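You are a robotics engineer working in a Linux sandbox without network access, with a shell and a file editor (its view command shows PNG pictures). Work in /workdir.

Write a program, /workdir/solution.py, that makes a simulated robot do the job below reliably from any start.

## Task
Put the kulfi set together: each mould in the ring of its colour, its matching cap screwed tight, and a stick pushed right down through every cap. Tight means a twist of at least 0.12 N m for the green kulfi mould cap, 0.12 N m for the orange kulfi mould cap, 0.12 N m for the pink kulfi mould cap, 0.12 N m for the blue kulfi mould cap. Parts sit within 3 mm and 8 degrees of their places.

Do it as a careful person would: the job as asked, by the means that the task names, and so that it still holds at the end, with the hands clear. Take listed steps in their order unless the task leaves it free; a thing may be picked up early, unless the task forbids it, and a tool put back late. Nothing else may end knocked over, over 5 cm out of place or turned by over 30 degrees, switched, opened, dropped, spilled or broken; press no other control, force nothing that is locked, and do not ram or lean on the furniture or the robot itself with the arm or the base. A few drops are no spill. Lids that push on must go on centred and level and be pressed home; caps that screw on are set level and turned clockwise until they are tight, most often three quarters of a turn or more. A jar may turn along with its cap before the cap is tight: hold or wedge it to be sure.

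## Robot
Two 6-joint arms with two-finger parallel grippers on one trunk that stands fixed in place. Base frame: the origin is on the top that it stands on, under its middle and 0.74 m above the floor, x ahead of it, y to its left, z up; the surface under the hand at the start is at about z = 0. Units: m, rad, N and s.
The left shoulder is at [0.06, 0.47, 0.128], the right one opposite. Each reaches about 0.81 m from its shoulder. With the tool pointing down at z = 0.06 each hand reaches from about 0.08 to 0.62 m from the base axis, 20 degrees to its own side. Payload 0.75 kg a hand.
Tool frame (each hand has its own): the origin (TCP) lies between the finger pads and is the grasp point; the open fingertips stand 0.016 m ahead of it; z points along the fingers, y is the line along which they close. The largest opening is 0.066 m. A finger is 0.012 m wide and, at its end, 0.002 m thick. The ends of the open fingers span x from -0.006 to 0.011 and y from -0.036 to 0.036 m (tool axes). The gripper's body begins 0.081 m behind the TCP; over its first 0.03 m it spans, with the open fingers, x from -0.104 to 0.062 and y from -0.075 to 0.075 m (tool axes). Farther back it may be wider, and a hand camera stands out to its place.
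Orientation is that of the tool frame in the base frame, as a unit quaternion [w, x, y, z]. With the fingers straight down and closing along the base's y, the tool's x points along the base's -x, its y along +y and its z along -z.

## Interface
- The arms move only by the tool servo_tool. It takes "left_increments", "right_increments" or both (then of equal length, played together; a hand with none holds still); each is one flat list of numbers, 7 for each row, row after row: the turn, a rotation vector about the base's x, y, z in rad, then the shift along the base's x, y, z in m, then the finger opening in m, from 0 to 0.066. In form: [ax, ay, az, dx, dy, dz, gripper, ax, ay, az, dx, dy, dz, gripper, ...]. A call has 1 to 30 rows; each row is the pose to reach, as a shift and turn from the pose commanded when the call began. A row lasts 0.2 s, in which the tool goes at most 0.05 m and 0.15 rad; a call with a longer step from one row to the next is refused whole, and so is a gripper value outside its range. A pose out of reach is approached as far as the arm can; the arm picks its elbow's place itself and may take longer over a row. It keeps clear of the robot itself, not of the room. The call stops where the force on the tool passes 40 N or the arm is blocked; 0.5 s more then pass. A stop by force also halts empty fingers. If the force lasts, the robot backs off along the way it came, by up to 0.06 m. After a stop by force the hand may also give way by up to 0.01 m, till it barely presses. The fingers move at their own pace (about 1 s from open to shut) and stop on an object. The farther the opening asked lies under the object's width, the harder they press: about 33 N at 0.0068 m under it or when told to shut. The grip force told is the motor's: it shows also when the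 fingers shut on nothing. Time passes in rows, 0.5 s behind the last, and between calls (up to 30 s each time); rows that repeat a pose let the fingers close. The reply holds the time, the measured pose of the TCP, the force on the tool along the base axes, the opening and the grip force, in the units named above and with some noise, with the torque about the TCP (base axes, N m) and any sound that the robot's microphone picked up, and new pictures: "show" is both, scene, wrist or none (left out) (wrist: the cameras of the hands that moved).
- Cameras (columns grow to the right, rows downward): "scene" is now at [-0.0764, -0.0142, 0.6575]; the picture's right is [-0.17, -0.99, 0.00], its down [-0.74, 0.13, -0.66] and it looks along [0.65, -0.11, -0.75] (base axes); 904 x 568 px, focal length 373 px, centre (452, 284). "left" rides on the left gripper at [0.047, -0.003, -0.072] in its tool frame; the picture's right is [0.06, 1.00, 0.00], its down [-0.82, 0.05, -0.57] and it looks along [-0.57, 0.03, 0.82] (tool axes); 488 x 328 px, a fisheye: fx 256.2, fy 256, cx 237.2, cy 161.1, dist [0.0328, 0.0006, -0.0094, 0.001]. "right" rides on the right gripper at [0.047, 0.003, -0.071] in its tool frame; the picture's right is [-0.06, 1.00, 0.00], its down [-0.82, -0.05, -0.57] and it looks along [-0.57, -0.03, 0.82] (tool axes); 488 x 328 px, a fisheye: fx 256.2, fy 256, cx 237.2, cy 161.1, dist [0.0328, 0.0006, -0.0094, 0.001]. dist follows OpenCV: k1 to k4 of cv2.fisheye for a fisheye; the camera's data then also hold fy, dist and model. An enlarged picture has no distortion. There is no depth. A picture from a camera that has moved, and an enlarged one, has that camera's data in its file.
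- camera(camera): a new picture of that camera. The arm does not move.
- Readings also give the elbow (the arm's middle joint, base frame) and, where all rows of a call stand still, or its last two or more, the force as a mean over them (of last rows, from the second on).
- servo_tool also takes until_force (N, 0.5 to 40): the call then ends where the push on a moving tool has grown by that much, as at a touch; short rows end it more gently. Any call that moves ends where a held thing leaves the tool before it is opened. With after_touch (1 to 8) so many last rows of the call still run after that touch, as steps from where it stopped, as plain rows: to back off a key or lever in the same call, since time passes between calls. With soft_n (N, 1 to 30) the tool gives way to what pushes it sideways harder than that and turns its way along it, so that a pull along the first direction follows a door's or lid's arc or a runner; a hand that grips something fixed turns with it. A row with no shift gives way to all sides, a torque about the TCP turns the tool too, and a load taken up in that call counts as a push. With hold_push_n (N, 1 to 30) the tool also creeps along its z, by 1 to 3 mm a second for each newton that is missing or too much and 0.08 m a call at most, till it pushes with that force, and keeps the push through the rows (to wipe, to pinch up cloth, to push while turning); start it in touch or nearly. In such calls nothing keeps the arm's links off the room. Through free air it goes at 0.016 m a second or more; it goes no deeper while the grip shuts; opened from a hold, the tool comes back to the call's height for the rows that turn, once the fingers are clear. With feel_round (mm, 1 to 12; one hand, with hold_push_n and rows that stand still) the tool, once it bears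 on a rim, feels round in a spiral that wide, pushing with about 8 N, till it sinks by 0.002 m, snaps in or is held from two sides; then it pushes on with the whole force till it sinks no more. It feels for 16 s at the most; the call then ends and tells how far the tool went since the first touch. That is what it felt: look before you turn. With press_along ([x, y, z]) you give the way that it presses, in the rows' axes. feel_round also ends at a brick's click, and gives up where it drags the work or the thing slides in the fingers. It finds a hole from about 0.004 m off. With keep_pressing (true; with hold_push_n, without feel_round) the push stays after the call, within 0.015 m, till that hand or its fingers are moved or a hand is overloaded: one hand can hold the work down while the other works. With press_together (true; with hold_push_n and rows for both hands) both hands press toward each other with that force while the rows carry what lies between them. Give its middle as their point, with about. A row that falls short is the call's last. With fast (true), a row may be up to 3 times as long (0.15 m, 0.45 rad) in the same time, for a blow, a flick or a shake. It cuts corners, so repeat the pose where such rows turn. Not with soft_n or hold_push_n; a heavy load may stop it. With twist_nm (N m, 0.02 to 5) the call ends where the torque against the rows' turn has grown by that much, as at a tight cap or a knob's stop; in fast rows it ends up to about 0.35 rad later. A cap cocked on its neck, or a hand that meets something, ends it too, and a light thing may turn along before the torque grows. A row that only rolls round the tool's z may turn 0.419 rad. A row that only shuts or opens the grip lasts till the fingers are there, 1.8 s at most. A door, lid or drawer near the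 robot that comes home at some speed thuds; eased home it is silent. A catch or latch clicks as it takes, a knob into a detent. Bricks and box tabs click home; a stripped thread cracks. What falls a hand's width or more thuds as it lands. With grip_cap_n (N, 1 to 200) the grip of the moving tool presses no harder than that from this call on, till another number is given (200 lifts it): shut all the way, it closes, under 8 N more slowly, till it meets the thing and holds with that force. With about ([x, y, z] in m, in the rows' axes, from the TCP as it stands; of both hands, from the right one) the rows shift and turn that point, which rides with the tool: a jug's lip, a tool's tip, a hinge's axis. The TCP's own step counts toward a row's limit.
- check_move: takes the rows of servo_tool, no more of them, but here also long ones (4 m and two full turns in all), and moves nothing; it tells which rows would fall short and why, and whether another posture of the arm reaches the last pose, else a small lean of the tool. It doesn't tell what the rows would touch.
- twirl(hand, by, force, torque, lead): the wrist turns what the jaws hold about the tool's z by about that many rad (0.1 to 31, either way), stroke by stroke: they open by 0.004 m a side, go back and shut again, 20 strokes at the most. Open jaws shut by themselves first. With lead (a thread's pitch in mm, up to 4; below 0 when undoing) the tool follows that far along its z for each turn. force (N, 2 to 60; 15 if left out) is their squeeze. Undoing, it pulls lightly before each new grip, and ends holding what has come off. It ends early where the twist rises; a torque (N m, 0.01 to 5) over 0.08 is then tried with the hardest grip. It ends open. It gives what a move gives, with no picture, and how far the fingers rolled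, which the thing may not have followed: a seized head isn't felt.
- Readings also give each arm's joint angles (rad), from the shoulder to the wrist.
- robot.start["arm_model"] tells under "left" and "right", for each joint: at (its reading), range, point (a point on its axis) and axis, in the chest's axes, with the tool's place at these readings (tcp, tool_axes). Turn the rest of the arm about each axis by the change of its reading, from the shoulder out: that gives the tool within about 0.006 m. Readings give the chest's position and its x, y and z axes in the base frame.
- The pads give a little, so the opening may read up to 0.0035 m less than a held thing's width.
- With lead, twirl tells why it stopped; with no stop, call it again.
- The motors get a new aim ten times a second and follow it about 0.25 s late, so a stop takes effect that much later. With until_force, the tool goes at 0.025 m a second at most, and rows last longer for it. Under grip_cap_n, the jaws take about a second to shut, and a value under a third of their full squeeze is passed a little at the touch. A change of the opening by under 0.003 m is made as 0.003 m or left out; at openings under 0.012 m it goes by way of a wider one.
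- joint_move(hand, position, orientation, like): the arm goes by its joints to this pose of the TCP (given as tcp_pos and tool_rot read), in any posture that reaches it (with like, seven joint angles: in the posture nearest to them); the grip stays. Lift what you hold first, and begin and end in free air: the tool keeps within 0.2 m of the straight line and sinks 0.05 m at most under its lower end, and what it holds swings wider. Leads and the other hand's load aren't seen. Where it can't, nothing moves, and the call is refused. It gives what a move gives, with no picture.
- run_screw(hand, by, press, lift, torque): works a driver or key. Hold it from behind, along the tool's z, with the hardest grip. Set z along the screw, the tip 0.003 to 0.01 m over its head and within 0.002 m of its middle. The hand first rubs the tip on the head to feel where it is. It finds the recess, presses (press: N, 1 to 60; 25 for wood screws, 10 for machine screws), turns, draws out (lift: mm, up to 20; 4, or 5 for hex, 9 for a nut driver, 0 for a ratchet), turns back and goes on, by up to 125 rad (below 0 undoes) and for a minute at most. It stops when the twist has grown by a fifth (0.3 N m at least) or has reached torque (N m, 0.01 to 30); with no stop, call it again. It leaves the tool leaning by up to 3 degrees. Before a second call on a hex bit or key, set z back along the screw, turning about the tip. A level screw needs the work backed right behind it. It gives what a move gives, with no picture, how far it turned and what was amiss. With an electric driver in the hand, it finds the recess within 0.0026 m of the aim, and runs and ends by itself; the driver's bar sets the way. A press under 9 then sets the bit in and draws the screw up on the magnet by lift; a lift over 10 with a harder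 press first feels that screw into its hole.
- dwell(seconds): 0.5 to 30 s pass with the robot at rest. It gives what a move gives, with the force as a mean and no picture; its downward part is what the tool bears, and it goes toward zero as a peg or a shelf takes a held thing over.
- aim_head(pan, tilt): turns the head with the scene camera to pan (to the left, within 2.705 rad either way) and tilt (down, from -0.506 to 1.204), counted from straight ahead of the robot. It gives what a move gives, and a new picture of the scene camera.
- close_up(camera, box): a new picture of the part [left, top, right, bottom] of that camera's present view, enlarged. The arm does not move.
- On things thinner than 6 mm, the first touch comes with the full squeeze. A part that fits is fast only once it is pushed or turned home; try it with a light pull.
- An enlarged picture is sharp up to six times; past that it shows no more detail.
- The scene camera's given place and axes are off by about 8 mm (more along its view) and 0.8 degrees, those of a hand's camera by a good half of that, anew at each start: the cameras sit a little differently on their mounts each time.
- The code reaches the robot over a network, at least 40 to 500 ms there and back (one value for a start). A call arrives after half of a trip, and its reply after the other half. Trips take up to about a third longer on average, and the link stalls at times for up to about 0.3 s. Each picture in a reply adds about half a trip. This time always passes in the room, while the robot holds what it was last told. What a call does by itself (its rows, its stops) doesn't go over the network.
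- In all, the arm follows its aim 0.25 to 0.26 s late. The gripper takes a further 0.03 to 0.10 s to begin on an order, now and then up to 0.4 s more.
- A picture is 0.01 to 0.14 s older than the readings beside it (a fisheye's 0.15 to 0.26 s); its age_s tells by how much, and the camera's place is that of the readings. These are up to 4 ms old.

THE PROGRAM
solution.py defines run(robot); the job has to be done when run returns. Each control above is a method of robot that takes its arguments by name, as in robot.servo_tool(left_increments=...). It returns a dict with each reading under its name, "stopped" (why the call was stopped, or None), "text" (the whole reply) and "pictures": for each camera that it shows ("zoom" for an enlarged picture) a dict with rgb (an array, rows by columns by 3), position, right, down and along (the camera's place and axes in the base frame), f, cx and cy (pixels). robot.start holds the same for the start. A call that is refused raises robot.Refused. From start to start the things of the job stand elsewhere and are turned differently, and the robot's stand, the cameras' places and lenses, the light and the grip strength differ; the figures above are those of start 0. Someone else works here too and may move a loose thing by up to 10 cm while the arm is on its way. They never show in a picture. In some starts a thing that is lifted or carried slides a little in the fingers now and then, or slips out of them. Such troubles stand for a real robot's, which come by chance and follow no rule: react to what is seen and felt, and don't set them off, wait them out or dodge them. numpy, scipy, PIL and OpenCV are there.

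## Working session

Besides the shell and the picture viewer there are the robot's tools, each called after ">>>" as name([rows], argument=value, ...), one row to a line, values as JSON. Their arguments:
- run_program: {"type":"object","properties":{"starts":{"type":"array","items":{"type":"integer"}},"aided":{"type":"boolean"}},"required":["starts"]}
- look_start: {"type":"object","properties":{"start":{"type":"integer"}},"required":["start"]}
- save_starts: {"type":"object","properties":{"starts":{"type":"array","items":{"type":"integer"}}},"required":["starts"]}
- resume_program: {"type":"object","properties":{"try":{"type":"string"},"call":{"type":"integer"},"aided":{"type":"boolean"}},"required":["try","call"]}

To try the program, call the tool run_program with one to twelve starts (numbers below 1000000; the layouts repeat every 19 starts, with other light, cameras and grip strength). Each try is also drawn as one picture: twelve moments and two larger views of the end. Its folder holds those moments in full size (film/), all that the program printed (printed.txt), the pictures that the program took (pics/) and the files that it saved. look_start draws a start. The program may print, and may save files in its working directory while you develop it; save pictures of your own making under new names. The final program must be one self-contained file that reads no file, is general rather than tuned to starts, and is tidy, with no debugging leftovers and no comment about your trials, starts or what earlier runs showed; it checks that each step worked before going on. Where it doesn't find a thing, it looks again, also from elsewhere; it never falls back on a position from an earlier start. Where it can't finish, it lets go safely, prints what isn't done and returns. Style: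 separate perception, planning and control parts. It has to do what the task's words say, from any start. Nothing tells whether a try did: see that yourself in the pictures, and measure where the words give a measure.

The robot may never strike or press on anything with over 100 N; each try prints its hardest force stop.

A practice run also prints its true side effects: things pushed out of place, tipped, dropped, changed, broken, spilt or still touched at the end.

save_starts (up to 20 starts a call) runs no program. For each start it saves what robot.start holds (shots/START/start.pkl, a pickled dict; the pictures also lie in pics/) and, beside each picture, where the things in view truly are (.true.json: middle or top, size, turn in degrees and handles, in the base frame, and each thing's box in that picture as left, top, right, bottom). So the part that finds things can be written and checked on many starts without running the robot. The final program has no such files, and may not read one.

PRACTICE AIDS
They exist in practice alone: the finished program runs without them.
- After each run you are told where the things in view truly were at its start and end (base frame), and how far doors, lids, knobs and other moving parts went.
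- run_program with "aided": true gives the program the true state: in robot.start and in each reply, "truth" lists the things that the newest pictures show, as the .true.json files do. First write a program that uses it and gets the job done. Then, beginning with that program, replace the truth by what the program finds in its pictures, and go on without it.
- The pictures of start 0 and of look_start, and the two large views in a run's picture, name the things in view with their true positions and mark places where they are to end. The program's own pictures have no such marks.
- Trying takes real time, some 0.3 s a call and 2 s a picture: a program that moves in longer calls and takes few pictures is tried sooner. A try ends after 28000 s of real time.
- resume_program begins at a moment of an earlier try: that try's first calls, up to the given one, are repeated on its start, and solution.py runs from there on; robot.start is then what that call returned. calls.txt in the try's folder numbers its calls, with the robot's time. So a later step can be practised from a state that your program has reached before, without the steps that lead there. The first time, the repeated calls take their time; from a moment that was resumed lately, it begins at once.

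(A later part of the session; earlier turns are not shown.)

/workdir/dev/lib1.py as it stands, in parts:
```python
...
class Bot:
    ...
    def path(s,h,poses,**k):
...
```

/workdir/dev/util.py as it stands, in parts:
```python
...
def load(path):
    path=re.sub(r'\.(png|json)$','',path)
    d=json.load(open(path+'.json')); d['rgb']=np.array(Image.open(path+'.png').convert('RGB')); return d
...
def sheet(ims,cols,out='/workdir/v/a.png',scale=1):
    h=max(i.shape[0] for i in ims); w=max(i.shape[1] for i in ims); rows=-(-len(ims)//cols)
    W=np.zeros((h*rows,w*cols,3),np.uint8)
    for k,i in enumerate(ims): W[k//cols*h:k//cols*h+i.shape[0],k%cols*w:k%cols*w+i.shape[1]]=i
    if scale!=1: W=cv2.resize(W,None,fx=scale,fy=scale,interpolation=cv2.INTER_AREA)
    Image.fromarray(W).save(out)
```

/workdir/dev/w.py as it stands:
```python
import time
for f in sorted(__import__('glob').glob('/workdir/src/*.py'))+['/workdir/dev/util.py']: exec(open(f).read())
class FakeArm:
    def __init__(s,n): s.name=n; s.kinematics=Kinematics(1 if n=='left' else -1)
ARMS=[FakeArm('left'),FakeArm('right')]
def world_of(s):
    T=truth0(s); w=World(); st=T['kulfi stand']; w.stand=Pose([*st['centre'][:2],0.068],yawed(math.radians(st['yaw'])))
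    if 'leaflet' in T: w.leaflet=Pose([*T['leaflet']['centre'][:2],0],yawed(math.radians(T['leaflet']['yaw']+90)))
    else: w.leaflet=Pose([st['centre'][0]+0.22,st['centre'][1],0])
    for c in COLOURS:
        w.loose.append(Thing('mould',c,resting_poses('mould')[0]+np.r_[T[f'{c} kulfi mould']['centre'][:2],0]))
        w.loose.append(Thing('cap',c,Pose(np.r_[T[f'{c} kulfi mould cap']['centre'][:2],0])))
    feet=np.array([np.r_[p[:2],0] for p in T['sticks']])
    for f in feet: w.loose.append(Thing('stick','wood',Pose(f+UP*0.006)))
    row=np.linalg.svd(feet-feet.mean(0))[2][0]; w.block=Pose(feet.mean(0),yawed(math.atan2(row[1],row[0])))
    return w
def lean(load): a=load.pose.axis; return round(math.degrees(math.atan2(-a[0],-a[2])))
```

```bash
cd /workdir && python - <<'E'
import glob,os,re,numpy as np,collections
d='runs/025_start7'
calls=[l.split() for l in open(d+'/calls.txt')]
T=np.array([float(c[1]) for c in calls]); N=[c[3] for c in calls]
ck=sorted((int(re.findall(r'ck_(\d+)',f)[0]),os.path.getmtime(f)) for f in glob.glob(d+'/ck_*.pkl'))
A=[];b=[]
for (a,ta),(c,tc) in zip(ck,ck[1:]):
    n=collections.Counter(N[a:c]); pics=n['camera']+n['close_up']+n['aim_head']
    A.append([c-a,T[c-1]-T[a-1],pics]); b.append(tc-ta)
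    print(a,c,'calls',c-a,'robot s',round(T[c-1]-T[a-1]),'pics',pics,'real',round(tc-ta))
print(np.linalg.lstsq(np.array(A),np.array(b),rcond=None)[0])
E
nproc; free -m; ls -la --time-style=full-iso runs/013_start*/ | grep -v 1970 | head -30; for d in runs/013_start*; do tail -1 $d/calls.txt; done
```

```text
57 155 calls 98 robot s 176 pics 25 real 527
155 208 calls 53 robot s 91 pics 18 real 259
208 261 calls 53 robot s 90 pics 18 real 246
261 263 calls 2 robot s 2 pics 2 real 10
263 308 calls 45 robot s 83 pics 9 real 323
308 406 calls 98 robot s 166 pics 25 real 481
406 459 calls 53 robot s 85 pics 18 real 182
459 461 calls 2 robot s 2 pics 2 real 7
461 513 calls 52 robot s 82 pics 17 real 172
513 566 calls 53 robot s 82 pics 18 real 166
566 619 calls 53 robot s 83 pics 18 real 197
619 672 calls 53 robot s 82 pics 18 real 205
672 725 calls 53 robot s 82 pics 18 real 210
725 847 calls 122 robot s 216 pics 30 real 596
847 900 calls 53 robot s 83 pics 18 real 198
900 953 calls 53 robot s 84 pics 18 real 201
953 1006 calls 53 robot s 84 pics 18 real 195
1006 1059 calls 53 robot s 83 pics 18 real 190
1059 1112 calls 53 robot s 82 pics 18 real 196
1112 1229 calls 117 robot s 210 pics 22 real 644
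1229 1297 calls 68 robot s 108 pics 19 real 253
1297 1367 calls 70 robot s 109 pics 19 real 260
1367 1441 calls 74 robot s 112 pics 19 real 242
1441 1513 calls 72 robot s 110 pics 19 real 267
1513 1586 calls 73 robot s 111 pics 19 real 291
1586 1707 calls 121 robot s 217 pics 22 real 653
1707 1780 calls 73 robot s 115 pics 19 real 288
1780 1850 calls 70 robot s 111 pics 19 real 288
1850 1922 calls 72 robot s 113 pics 19 real 278
1922 1993 calls 71 robot s 111 pics 19 real 269
1993 2064 calls 71 robot s 112 pics 19 real 283
2064 2128 calls 64 robot s 136 pics 6 real 587
2128 2271 calls 143 robot s 264 pics 25 real 928
2271 2339 calls 68 robot s 106 pics 19 real 256
2339 2357 calls 18 robot s 33 pics 3 real 82
2357 2424 calls 67 robot s 103 pics 18 real 244
2424 2477 calls 53 robot s 75 pics 18 real 174
2477 2530 calls 53 robot s 75 pics 18 real 181
2530 2583 calls 53 robot s 75 pics 18 real 188
2583 2636 calls 53 robot s 75 pics 18 real 182
2636 2689 calls 53 robot s 76 pics 18 real 168
2689 2706 calls 17 robot s 32 pics 3 real 92
2706 2774 calls 68 robot s 104 pics 18 real 270
2774 2792 calls 18 robot s 33 pics 3 real 102
2792 2861 calls 69 robot s 105 pics 18 real 311
2861 2931 calls 70 robot s 106 pics 19 real 316
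2931 3000 calls 69 robot s 104 pics 19 real 301
3000 3088 calls 88 robot s 130 pics 23 real 503
3088 3141 calls 53 robot s 74 pics 18 real 240
3141 3194 calls 53 robot s 75 pics 18 real 298
3194 3247 calls 53 robot s 74 pics 18 real 272
3247 3300 calls 53 robot s 74 pics 18 real 230
3300 3353 calls 53 robot s 74 pics 18 real 194
3353 3420 calls 67 robot s 99 pics 19 real 370
3420 3506 calls 86 robot s 124 pics 23 real 468
3506 3559 calls 53 robot s 74 pics 18 real 228
3559 3561 calls 2 robot s 2 pics 2 real 9
[ 3.94487399  2.07478934 -9.94716169]
2
               total        used        free      shared  buff/cache   available
Mem:            3984         312        3614          13         283        3672
Swap:              0           0           0
runs/013_start0/:
total 2112
drwxr-xr-x  4 agent agent    4096 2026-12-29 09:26:10.105401015 +0000 .
drwxr-xr-x 30 agent agent    4096 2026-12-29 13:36:41.976725951 +0000 ..
drwxr-xr-x  2 agent agent    4096 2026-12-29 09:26:10.065401017 +0000 film
-rw-r--r--  1 agent agent  496164 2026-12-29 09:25:55.565401668 +0000 log.pkl
drwxr-xr-x  2 agent agent    4096 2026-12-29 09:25:46.170967796 +0000 pics
-rw-r--r--  1 agent agent     148 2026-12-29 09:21:04.557414737 +0000 printed.txt
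-rw-r--r--  1 agent agent    5493 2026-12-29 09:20:57.369415060 +0000 solution.py

runs/013_start12/:
total 2064
drwxr-xr-x  4 agent agent    4096 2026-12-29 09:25:36.793402511 +0000 .
drwxr-xr-x 30 agent agent    4096 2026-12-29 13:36:41.976725951 +0000 ..
drwxr-xr-x  2 agent agent    4096 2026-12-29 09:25:36.761402513 +0000 film
-rw-r--r--  1 agent agent  506233 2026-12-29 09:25:23.629403102 +0000 log.pkl
drwxr-xr-x  2 agent agent    4096 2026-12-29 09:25:15.040194963 +0000 pics
-rw-r--r--  1 agent agent       0 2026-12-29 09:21:00.447749504 +0000 printed.txt
-rw-r--r--  1 agent agent    5493 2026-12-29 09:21:00.126085189 +0000 solution.py

runs/013_start15/:
total 2076
drwxr-xr-x  4 agent agent    4096 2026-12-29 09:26:32.453400011 +0000 .
drwxr-xr-x 30 agent agent    4096 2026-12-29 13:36:41.976725951 +0000 ..
drwxr-xr-x  2 agent agent    4096 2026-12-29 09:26:32.425400013 +0000 film
-rw-r--r--  1 agent agent  480240 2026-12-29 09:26:18.053400658 +0000 log.pkl
drwxr-xr-x  2 agent agent    4096 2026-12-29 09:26:04.267550127 +0000 pics
-rw-r--r--  1 agent agent       0 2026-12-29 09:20:59.941414944 +0000 printed.txt
-rw-r--r--  1 agent agent    5493 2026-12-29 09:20:59.624590376 +0000 solution.py

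126 186.8 s servo_tool
129 161.2 s servo_tool
122 201.1 s servo_tool
124 155.4 s servo_tool
130 157.3 s servo_tool
```

```bash
cd /workdir && awk '/DO stick green/{f=1} f' runs/025_start7/printed.txt | grep -vE "parts|true leaflet|checkpoint|withdraw|stand \[|(mould|cap) (OK|NO)|misfit .*(cap|mould)" | cut -c1-190 | head -120
```

```text
#3000 ==== DO stick green t 4882.7
#3005   see stick OK moved [ 3.4 -3.7 -1.1] turn 0.1 sup 0.07 share 1.00 err ([9.2, 0.7, -1.5], 'tilt', 1.0, 2)
#3008   see stick OK moved [ 0.4 -1.8 -1.2] turn 0.3 sup 0.07 share 1.00 err ([9.6, -1.1, -2.7], 'tilt', 1.1, 2)
#3010 grasped left stick pad [4.1 0.1 7.1] lean (10.0, 0.2) gap 0.0046 q [-1.24  0.57  1.05 -0.06  1.36  0.24] lead [ -2.9 -13.4   1.3  -1.9  -5.1   6.8] est [-3.3  2.7  2.  -1.8  8.6  7.5]
#3013   see stick OK moved [-4.1 10.8 10.3] turn 0.5 sup 0.11 share 0.95 err ([5.4, 10.7, 6.9], 'tilt', 1.6, 2)
#3013   in hand left stick pad [13.4 -2.7 -5. ] lean (9.8, 0.6) gap 0.0046
#3017   see stick OK moved [ 9.4 -6.3 -8.7] turn 1.0 sup 0.13 share 0.94 err ([9.5, 3.8, -2.7], 'tilt', 1.0, 1)
#3017   in hand left stick pad [3.9 0.5 5.6] lean (10.5, -0.2) gap 0.0046
#3017   opening (array([360.7,  71.2, 121.3]), array([0.4, 0.4, 0. ]))
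#3020   see stick OK moved [ 0.1 -0.2 -0.5] turn 0.4 sup 0.15 share 0.95 err ([9.2, 4.0, -3.0], 'tilt', 1.1, 1)
#3020   in hand left stick pad [3.5 0.6 6.1] lean (11.0, -0.0) gap 0.0046
#3020   opening (array([360.5,  71.2, 121.3]), array([0.2, 0.4, 0. ]))
#3025   trim 0.8
#3026   sink 21.9 z 241.7 xy [365.4  63.9] q6 0.02 F [ 0.5 -0.3  0.8] T [0.07 0.01 0.  ] gap 0.0046 tip [362.3  70.6 110.2]
#3026 threaded [360.5  71.2 121.3] tip [362.3  70.6 110.2] z 241.7 xy [365.4  63.9] q6 0.02 F [ 0.5 -0.3  0.8] T [0.07 0.01 0.  ] gap 0.0046
#3030   sink 13.3 z 142.7 xy [361.5  67.6] q6 0.03 F [-3.4  3.8  6.3] T [0.09 0.01 0.  ] gap 0.0046 tip [359.8  70.7  11. ]
#3031 releasing stick [360.6  69.4  11.3] tilt 0.5 z 143.0 xy [362.3  66.6] q6 0.03 F [-0.3 -1.4  1.3] T [ 0.01  0.02 -0.01] gap 0.0046
#3033 released left
#3037   see stick OK moved [-4.8 -1.6 -4.8] turn 6.4 sup 0.06 share 0.97 err ([3.7, 3.8, -5.7], 'tilt', 6.4, 0)
#3037   misfit stick (array([-4.8, -1.6, -4.8]), np.float64(6.4))
Setback: the stick is not seen to be home
#3088 ==== DO stick green t 5012.2
#3090   see stick OK moved [-5.1 -1.5 -4.9] turn 6.8 sup 0.06 share 0.98 err ([3.4, 3.8, -5.8], 'tilt', 6.8, 0)
#3090   misfit stick (array([-5.1, -1.5, -4.9]), np.float64(6.8))
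Setback: the stick is not seen to be home
#3141 ==== DO stick green t 5086.5
#3143   see stick OK moved [-5.3 -1.5 -5. ] turn 7.0 sup 0.06 share 0.97 err ([3.1, 3.8, -6.0], 'tilt', 7.0, 0)
#3143   misfit stick (array([-5.3, -1.5, -5. ]), np.float64(7.0))
Setback: the stick is not seen to be home
#3194 ==== DO stick green t 5161.9
#3196   see stick OK moved [-4.9 -1.5 -4.7] turn 6.4 sup 0.06 share 0.97 err ([3.6, 3.7, -5.7], 'tilt', 6.4, 0)
#3196   misfit stick (array([-4.9, -1.5, -4.7]), np.float64(6.4))
Setback: the stick is not seen to be home
#3247 ==== DO stick green t 5236.3
#3249   see stick OK moved [-4.9 -1.5 -4.8] turn 6.5 sup 0.06 share 0.97 err ([3.5, 3.8, -5.8], 'tilt', 6.5, 0)
#3249   misfit stick (array([-4.9, -1.5, -4.8]), np.float64(6.5))
Setback: the stick is not seen to be home
#3300 ==== DO stick green t 5310.4
#3302   see stick OK moved [-5.5 -1.5 -4.9] turn 7.2 sup 0.06 share 0.97 err ([2.9, 3.7, -5.9], 'tilt', 7.2, 0)
#3302   misfit stick (array([-5.5, -1.5, -4.9]), np.float64(7.2))
Setback: the stick is not seen to be home
#3353 ==== DO stick pink t 5384.4
#3358   see stick OK moved [0.5 9.9 0.5] turn 0.4 sup 0.08 share 1.00 err ([7.2, 14.1, 0.0], 'tilt', 1.3, 2)
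#3361   see stick OK moved [-0.8 -1.6  0.8] turn 0.4 sup 0.06 share 1.00 err ([6.4, 12.4, 0.9], 'tilt', 1.3, 2)
Setback: the fingers missed the stick
#3420 ==== DO stick pink t 5483.0
#3425   see stick OK moved [-0.5  5.  -0.1] turn 0.9 sup 0.06 share 1.00 err ([7.1, 8.0, -0.5], 'tilt', 1.4, 3)
#3428   see stick OK moved [-0.  -2.3  0.2] turn 0.1 sup 0.05 share 1.00 err ([7.0, 5.8, -0.3], 'tilt', 1.3, 3)
#3430 grasped right stick pad [ 2.4 -0.2  8.8] lean (0.3, -0.2) gap 0.0046 q [ 1.07  0.09  1.76  0.01  1.31 -0.63] lead [-3.3 -4.1 -4.8  2.3  3.3 -5.8] est [ -2.5  -2.5   0.7 -11.6   4.8  -8
#3433   see stick OK moved [-0.7  0.6 -1. ] turn 2.8 sup 0.09 share 1.00 err ([7.0, 7.4, -1.3], 'tilt', 2.6, 4)
#3433   in hand right stick pad [ 4.3  0.3 10. ] lean (-2.6, -0.4) gap 0.0046
#3437   see stick OK moved [ 0.3 -0.7 -5.8] turn 0.4 sup 0.08 share 1.00 err ([9.6, 8.3, -5.6], 'tilt', 0.5, 1)
#3437   in hand right stick pad [ 4.5  0.3 15.8] lean (-2.3, -0.0) gap 0.0046
#3437   opening (array([358.8, -85.6, 121.9]), array([1.6, 2.2, 0. ]))
#3440   see stick OK moved [ 0.  -0.7 -1.1] turn 1.2 sup 0.10 share 1.00 err ([8.7, 8.6, -6.5], 'tilt', 0.6, 1)
#3440   in hand right stick pad [ 3.9  0.3 16.7] lean (-1.7, 0.0) gap 0.0046
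#3440   opening (array([358.4, -86.4, 121.9]), array([1.2, 1.4, 0. ]))
#3443   trim 1.0
#3444   sink 23.5 z 250.4 xy [361.6 -80.8] q6 -0.60 F [-0.1 -0.4  1.6] T [-0.05  0.04  0.03] gap 0.0046 tip [358.7 -86.9 108.9]
#3444 threaded [358.4 -86.4 121.9] tip [358.7 -86.9 108.9] z 250.4 xy [361.6 -80.8] q6 -0.60 F [-0.1 -0.4  1.6] T [-0.05  0.04  0.03] gap 0.0046
#3448   sink 13.1 z 148.0 xy [359.6 -80.7] q6 -0.60 F [-4.6 -5.8  3.4] T [-0.06  0.06 -0.05] gap 0.0046 tip [357.1 -87.8   6.6]
#3449 releasing stick [357.3 -87.7   6.4] tilt 1.6 z 147.8 xy [360.1 -80.2] q6 -0.60 F [-3.2 -3.8  3. ] T [-0.16  0.08 -0.03] gap 0.0046
#3451 released right
#3455   see stick OK moved [-4.6  0.9 -3.6] turn 6.8 sup 0.06 share 0.96 err ([3.5, 5.3, -5.0], 'tilt', 6.8, 1)
#3455   misfit stick (array([-4.6,  0.9, -3.6]), np.float64(6.8))
Setback: the stick is not seen to be home
#3506 ==== DO stick pink t 5606.7
#3508   see stick OK moved [-4.   0.8 -3.3] turn 6.1 sup 0.06 share 0.96 err ([4.1, 5.1, -4.7], 'tilt', 6.1, 1)
#3508   misfit stick (array([-4. ,  0.8, -3.3]), np.float64(6.1))
Setback: the stick is not seen to be home
#3559 ==== DO stick pink t 5680.6
#3561   see stick OK moved [-3.3  0.5 -2.9] turn 5.2 sup 0.06 share 0.95 err ([4.7, 4.9, -4.2], 'tilt', 5.2, 1)
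#3561   misfit stick (array([-3.3,  0.5, -2.9]), np.float64(5.2))
#3561 ==== DO stick blue t 5682.2
#3565   see stick OK moved [ 0.2  6.5 -0.5] turn 0.4 sup 0.06 share 1.00 err ([7.7, 11.0, -0.9], 'tilt', 1.2, 2)
#3568   see stick OK moved [-0.2 -2.3 -0.3] turn 0.3 sup 0.07 share 1.00 err ([7.5, 8.6, -1.2], 'tilt', 0.9, 2)
#3570 grasped right stick pad [ 4.3 -0.   8.2] lean (0.2, -0.0) gap 0.0046 q [ 1.13  0.19  1.63  0.01  1.33 -0.59] lead [ 0.1 -5.6 -1.5 -1.  -1.7  0.3] est [-4.6 -3.7 -4.6 -8.9 -6.1  2.9]
#3573   see stick OK moved [-0.4 -1.1 -0.5] turn 2.6 sup 0.09 share 0.96 err ([7.0, 7.0, -2.6], 'tilt', 2.1, 2)
#3573   in hand right stick pad [7.7 0.1 8.8] lean (-2.3, -0.5) gap 0.0046
#3577   see stick OK moved [-0.4 -1.  -1.9] turn 0.4 sup 0.12 share 0.96 err ([8.3, 6.5, -3.0], 'tilt', 0.6, 1)
#3577   in hand right stick pad [ 8.7  0.1 10.8] lean (-2.5, -0.1) gap 0.0046
#3577   opening (array([ 356. , -167.3,  122.1]), array([0.6, 0.8, 0. ]))
#3580   see stick OK moved [-0.  -0.1 -0.2] turn 0.1 sup 0.12 share 0.97 err ([8.5, 6.4, -2.8], 'tilt', 0.3, 1)
#3580   in hand right stick pad [ 8.8  0.1 10.8] lean (-2.5, -0.1) gap 0.0046
#3580   opening (array([ 355.8, -167.1,  122.1]), array([0.4, 1. , 0. ]))
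#3583   trim 1.0
#3584   sink 22.3 z 245.6 xy [ 367.7 -155.3] q6 -0.05 F [0.9 0.9 1.2] T [-0.03  0.05  0.04] gap 0.0046 tip [ 357.4 -166.7  111. ]
#3584 threaded [ 355.8 -167.1  122.1] tip [ 357.4 -166.7  111. ] z 245.6 xy [ 367.7 -155.3] q6 -0.05 F [0.9 0.9 1.2] T [-0.03  0.05  0.04] gap 0.0046
#3588   sink 10.6 z 146.2 xy [ 363.  -159.6] q6 -0.04 F [-2.8 -1.6  7.8] T [0.03 0.08 0.02] gap 0.0046 tip [ 355.8 -167.4   11.1]
#3589 releasing stick [ 355.7 -167.6   10.9] tilt 0.7 z 146.0 xy [ 363.1 -159.6] q6 -0.04 F [0.7 1.4 3.5] T [-0.03  0.15  0.03] gap 0.0046
#3591 released right
#3594   see stick OK moved [-2.9  2.3 -2.6] turn 4.6 sup 0.06 share 0.89 err ([4.9, 5.6, -4.2], 'tilt', 4.6, 2)
#3594   misfit stick (array([-2.9,  2.3, -2.6]), np.float64(4.6))
#3596   see stick OK moved [-2.9  2.3 -2.6] turn 4.5 sup 0.06 share 0.89 err ([4.9, 5.6, -4.3], 'tilt', 4.5, 2)
#3596   misfit stick (array([-2.9,  2.3, -2.6]), np.float64(4.5))
#3596   see stick OK moved [-3.8  0.7 -3. ] turn 5.9 sup 0.06 share 0.96 err ([4.2, 5.0, -4.4], 'tilt', 5.9, 1)
#3596   misfit stick (array([-3.8,  0.7, -3. ]), np.float64(5.9))
Not done: the mould at the green ring
Not done: the mould at the orange ring
Not done: the mould at the pink ring
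Not done: the mould at the blue ring
Not done: the cap at the green ring
Not done: the cap at the orange ring
Not done: the cap at the blue ring
Not done: the stick at the green ring
Not done: the stick at the orange ring
```

```bash
cd /workdir && grep -E "DO (cap|stick)|parts" runs/025_start7/printed.txt | sed -E "s/\('stick', '\^', [^)]*\),? ?/s /g; s/leaflet.*//" | cut -c1-150 | sed -n '42,70p'; ls runs/025_start7/pics | grep -E "^33[56]" | grep png; python - <<'E'
import pickle,numpy as np
L=pickle.load(open('/workdir/runs/025_start7/log.pkl','rb'))
for i in range(3355,3368):
    n,k,r,p,a=L[i]; print(i+1,n,r.get('right_finger_gap'),r.get('right_tcp_pos'),r.get('right_force'),[ (t['centre'],t['tilt']) for t in r.get('truth',[]) if t['name']=='kulfi stick'])
print(L[3357][2]['truth'][:2])
E
```

```text
#2064 parts [s s s s ('pink cap', '^', [209.0, -261.0]), ('blue cap', '^', [262.0, 349.0])] done 1 fitted 6 
#2064 ==== DO cap pink t 3382.0
#2128 ==== DO cap blue t 3517.4
#2271 parts [s s s s ] done 1 fitted 8 
#2271 ==== DO cap pink t 3781.8
#2339 parts [s s s s ('orange cap', '^', [226.0, -50.0])] done 1 fitted 7 
#2339 ==== DO cap pink t 3887.4
#2357 ==== DO cap blue t 3920.0
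#2424 parts [s s s s ('orange cap', '^', [226.0, -51.0])] done 0 fitted 7 
#2477 parts [s s s s ] done 0 fitted 7 
#2530 parts [s s s s ] done 0 fitted 7 
#2583 parts [s s s s ] done 0 fitted 7 
#2636 parts [s s s s ] done 0 fitted 7 
#2689 parts [s s s s ] done 0 fitted 7 
#2689 ==== DO cap pink t 4398.3
#2706 ==== DO cap blue t 4429.9
#2774 parts [s s s s ] done 0 fitted 7 
#2774 ==== DO cap pink t 4534.5
#2792 ==== DO cap blue t 4567.1
#2861 parts [s s s s ] done 1 fitted 7 
#2861 ==== DO cap blue t 4672.8
#2931 parts [s s s s ] done 1 fitted 7 
#2931 ==== DO cap blue t 4778.5
#3000 parts [s s s s ] done 1 fitted 7 
#3000 ==== DO stick green t 4882.7
#3088 parts [s s s ] done 1 fitted 8 
#3088 ==== DO stick green t 5012.2
#3141 parts [s s s ] done 1 fitted 8 
#3141 ==== DO stick green t 5086.5
3352_right.png
3355_scene.png
3356_zoom.png
3358_zoom.png
3359_scene.png
335_right.png
3360_scene.png
3361_scene.png
3362_scene.png
3363_scene.png
3367_left.png
3356 joint_move 0.0275 [0.2385, -0.1522, 0.1919] [-2.1, -5.7, -1.9] [([0.351, 0.065, 0.087], 0), ([0.219, -0.081, 0.079], 2), ([0.223, -0.116, 0.079], 2), ([0.227, -0.152, 0.079], 2)]
3357 dwell 0.0275 [0.2386, -0.1518, 0.1918] [-1.9, -4.4, -1.9] [([0.351, 0.065, 0.087], 0), ([0.219, -0.081, 0.079], 2), ([0.223, -0.116, 0.079], 2), ([0.227, -0.152, 0.079], 2)]
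3358 camera None None None [([0.351, 0.065, 0.087], 0), ([0.219, -0.081, 0.079], 2), ([0.223, -0.116, 0.079], 2), ([0.227, -0.152, 0.079], 2)]
3359 servo_tool 0.0275 [0.2392, -0.1423, 0.1639] [0.9, 0.1, 2.7] [([0.351, 0.065, 0.087], 0), ([0.219, -0.081, 0.079], 2), ([0.223, -0.116, 0.079], 2), ([0.227, -0.152, 0.079], 2)]
3360 dwell 0.0275 [0.239, -0.1424, 0.1636] [0.9, 0.9, 2.3] [([0.351, 0.065, 0.087], 0), ([0.219, -0.081, 0.079], 2), ([0.223, -0.116, 0.079], 2), ([0.227, -0.152, 0.079], 2)]
3361 camera None None None [([0.351, 0.065, 0.087], 0), ([0.219, -0.081, 0.079], 2), ([0.223, -0.116, 0.079], 2), ([0.227, -0.152, 0.079], 2)]
3362 servo_tool 0.0275 [0.2387, -0.1449, 0.1379] [-0.4, 1.9, 2.7] [([0.351, 0.065, 0.087], 0), ([0.219, -0.081, 0.079], 2), ([0.223, -0.116, 0.079], 2), ([0.227, -0.152, 0.079], 2)]
3363 servo_tool 0.0 [0.2388, -0.1449, 0.1373] [-0.3, -0.2, 1.4] [([0.351, 0.065, 0.087], 0), ([0.219, -0.081, 0.079], 2), ([0.223, -0.116, 0.079], 2), ([0.228, -0.153, 0.079], 3)]
3364 dwell 0.0 [0.2388, -0.1451, 0.137] [0.3, 0.8, 0.9] [([0.351, 0.065, 0.087], 0), ([0.219, -0.081, 0.079], 2), ([0.223, -0.116, 0.079], 2), ([0.228, -0.153, 0.079], 3)]
3365 servo_tool 0.02 [0.2398, -0.1446, 0.136] [0.9, 1.8, 1.5] [([0.351, 0.065, 0.087], 0), ([0.219, -0.081, 0.079], 2), ([0.223, -0.116, 0.079], 2), ([0.228, -0.153, 0.079], 3)]
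3366 servo_tool 0.02 [0.2411, -0.1423, 0.1837] [-0.1, 0.6, -2.3] [([0.351, 0.065, 0.087], 0), ([0.219, -0.081, 0.079], 2), ([0.223, -0.116, 0.079], 2), ([0.228, -0.153, 0.079], 3)]
3367 joint_move 0.02 [0.2414, -0.1421, 0.185] [0.1, 2.2, -1.8] [([0.351, 0.065, 0.087], 0), ([0.219, -0.081, 0.079], 2), ([0.223, -0.116, 0.079], 2), ([0.228, -0.153, 0.079], 3)]
3368 servo_tool 0.02 [0.2849, -0.443, 0.3008] [2.6, 0.0, 3.6] [([0.351, 0.065, 0.087], 0), ([0.219, -0.081, 0.079], 2), ([0.223, -0.116, 0.079], 2), ([0.228, -0.153, 0.079], 3)]
[{'name': 'kulfi stand', 'centre': [0.349, -0.054, 0.034], 'size': [0.35, 0.11, 0.068], 'yaw': -91.0, 'tilt': 0, 'foot_top_z': [0.0, 0.068]}, {'name': 'green kulfi mould', 'centre': [0.352, 0.066, 0.061], 'size': [0.047, 0.045, 0.102], 'yaw': 74.0, 'tilt': 0, 'foot_top_z': [0.01, 0.112]}]
```

```bash
cd /workdir && cat >> dev/util.py <<'E'
def run_log(d):
    """LOG and a map from call number to picture path"""
    L=pickle.load(open(d+'/log.pkl','rb'))
    files=sorted((f for f in glob.glob(d+'/pics/*.png') if not os.path.basename(f).startswith('000_')),key=lambda f:int(os.path.basename(f).split('_')[0]))
    idx=[i+1 for i,e in enumerate(L) if e and e[3]]
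    assert len(files)==len(idx),(len(files),len(idx))
    return L,dict(zip(idx,files))
E
cat > dev/h1.py <<'E'
exec(open('/workdir/dev/w.py').read())
L,P=run_log('runs/025_start7')
print([P[i] for i in (3358,3361,3005,3008,3013,3017)])
sheet([load(P[i])['rgb'] for i in (3358,3361,3005,3008,3013,3425)],3,'/workdir/v/a.png')
print([P[i] for i in P if 2285<i<2340])
E
python dev/h1.py
```

```text
['runs/025_start7/pics/3412_right.png', 'runs/025_start7/pics/3415_right.png', 'runs/025_start7/pics/3059_left.png', 'runs/025_start7/pics/3062_left.png', 'runs/025_start7/pics/3067_left.png', 'runs/025_start7/pics/3071_zoom.png']
['runs/025_start7/pics/2341_scene.png', 'runs/025_start7/pics/2342_zoom.png', 'runs/025_start7/pics/2344_zoom.png', 'runs/025_start7/pics/2345_scene.png', 'runs/025_start7/pics/2346_scene.png', 'runs/025_start7/pics/2347_scene.png', 'runs/025_start7/pics/2348_scene.png', 'runs/025_start7/pics/2349_scene.png', 'runs/025_start7/pics/2353_left.png', 'runs/025_start7/pics/2357_left.png', 'runs/025_start7/pics/2361_left.png', 'runs/025_start7/pics/2365_left.png', 'runs/025_start7/pics/2369_left.png', 'runs/025_start7/pics/2375_right.png', 'runs/025_start7/pics/2379_right.png', 'runs/025_start7/pics/2383_right.png', 'runs/025_start7/pics/2387_right.png', 'runs/025_start7/pics/2391_right.png']
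```

View /workdir/v/a.png

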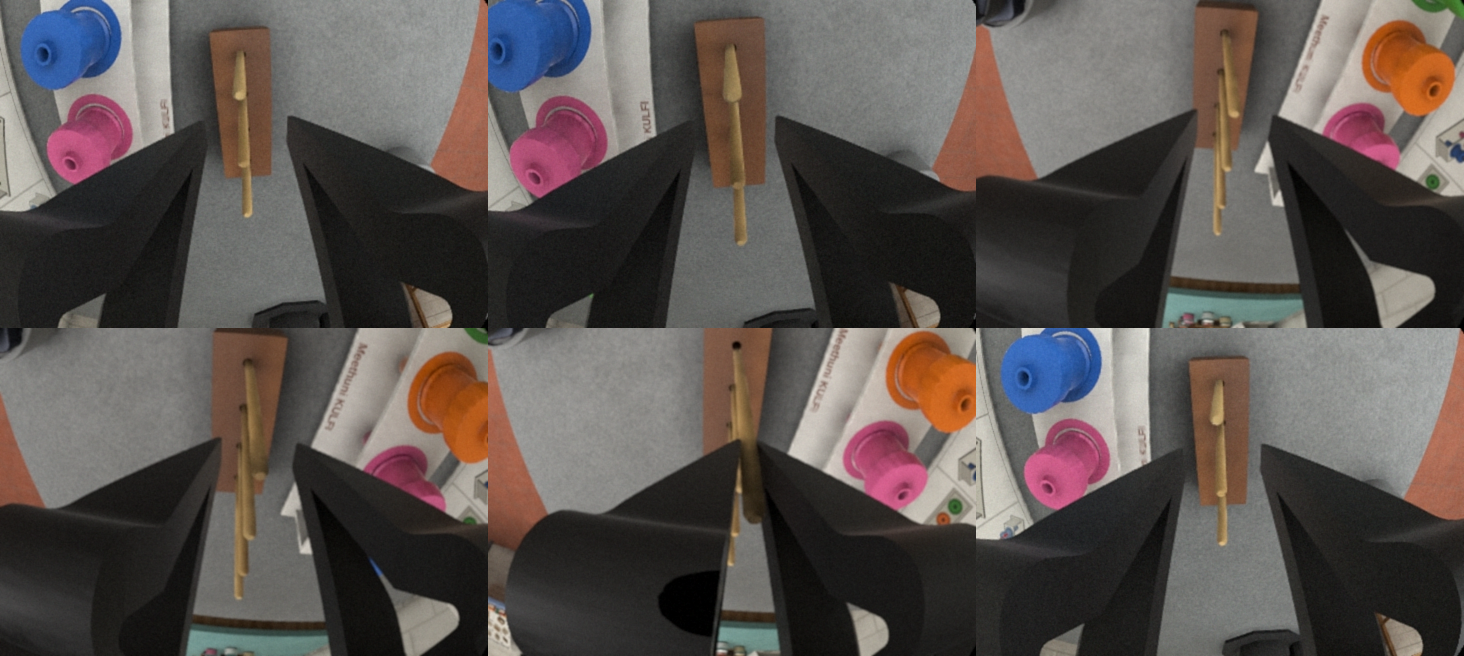

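```bash
cd /workdir && cat >> dev/util.py <<'E'
class _U(pickle.Unpickler):
    def persistent_load(self,n): return None if n=='ROBOT' else globals()[n]
def ck(path): return _U(open(path,'rb')).load()[0]
def view_of(j,path):
    p=load(path); cam=os.path.basename(path).split('_')[1][:-4]
    if cam=='zoom':
        cam='scene' if p['rgb'].shape[1]>600 or p['position'][0]<0.0 else min(('left','right'),key=lambda n:abs(p['position'][1]-(0.1 if n=='left' else -0.1)))
    return p,cam
E
cat > dev/h2.py <<'E'
exec(open('/workdir/dev/w.py').read())
d='runs/025_start7'
L,P=run_log(d); j=ck(d+'/ck_57.pkl')
ims=[]
for i in (56,104,796,1178,2128,3594):
    p=load(P[i]); print(i,L[i-1][0],L[i-1][1],p['rgb'].shape,p['f']); ims.append(p['rgb'])
sheet(ims,2,'/workdir/v/a.png',0.8)
ims=[load(P[i])['rgb'] for i in P if 2295<i<2340 and 'scene' not in P[i]]
sheet(ims,4,'/workdir/v/b.png',0.7)
E
python dev/h2.py
```

```text
56 close_up {'camera': 'scene', 'box': [356, 191, 555, 316]} (568, 904, 3) 1550.5
104 close_up {'camera': 'scene', 'box': [356, 191, 555, 316]} (568, 904, 3) 1550.5
796 close_up {'camera': 'scene', 'box': [356, 190, 555, 315]} (568, 904, 3) 1550.5
1178 close_up {'camera': 'scene', 'box': [356, 190, 555, 315]} (568, 904, 3) 1550.5
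2128 close_up {'camera': 'scene', 'box': [356, 191, 555, 316]} (568, 904, 3) 1550.5
3594 close_up {'camera': 'scene', 'box': [357, 189, 555, 314]} (568, 904, 3) 1551.0
```

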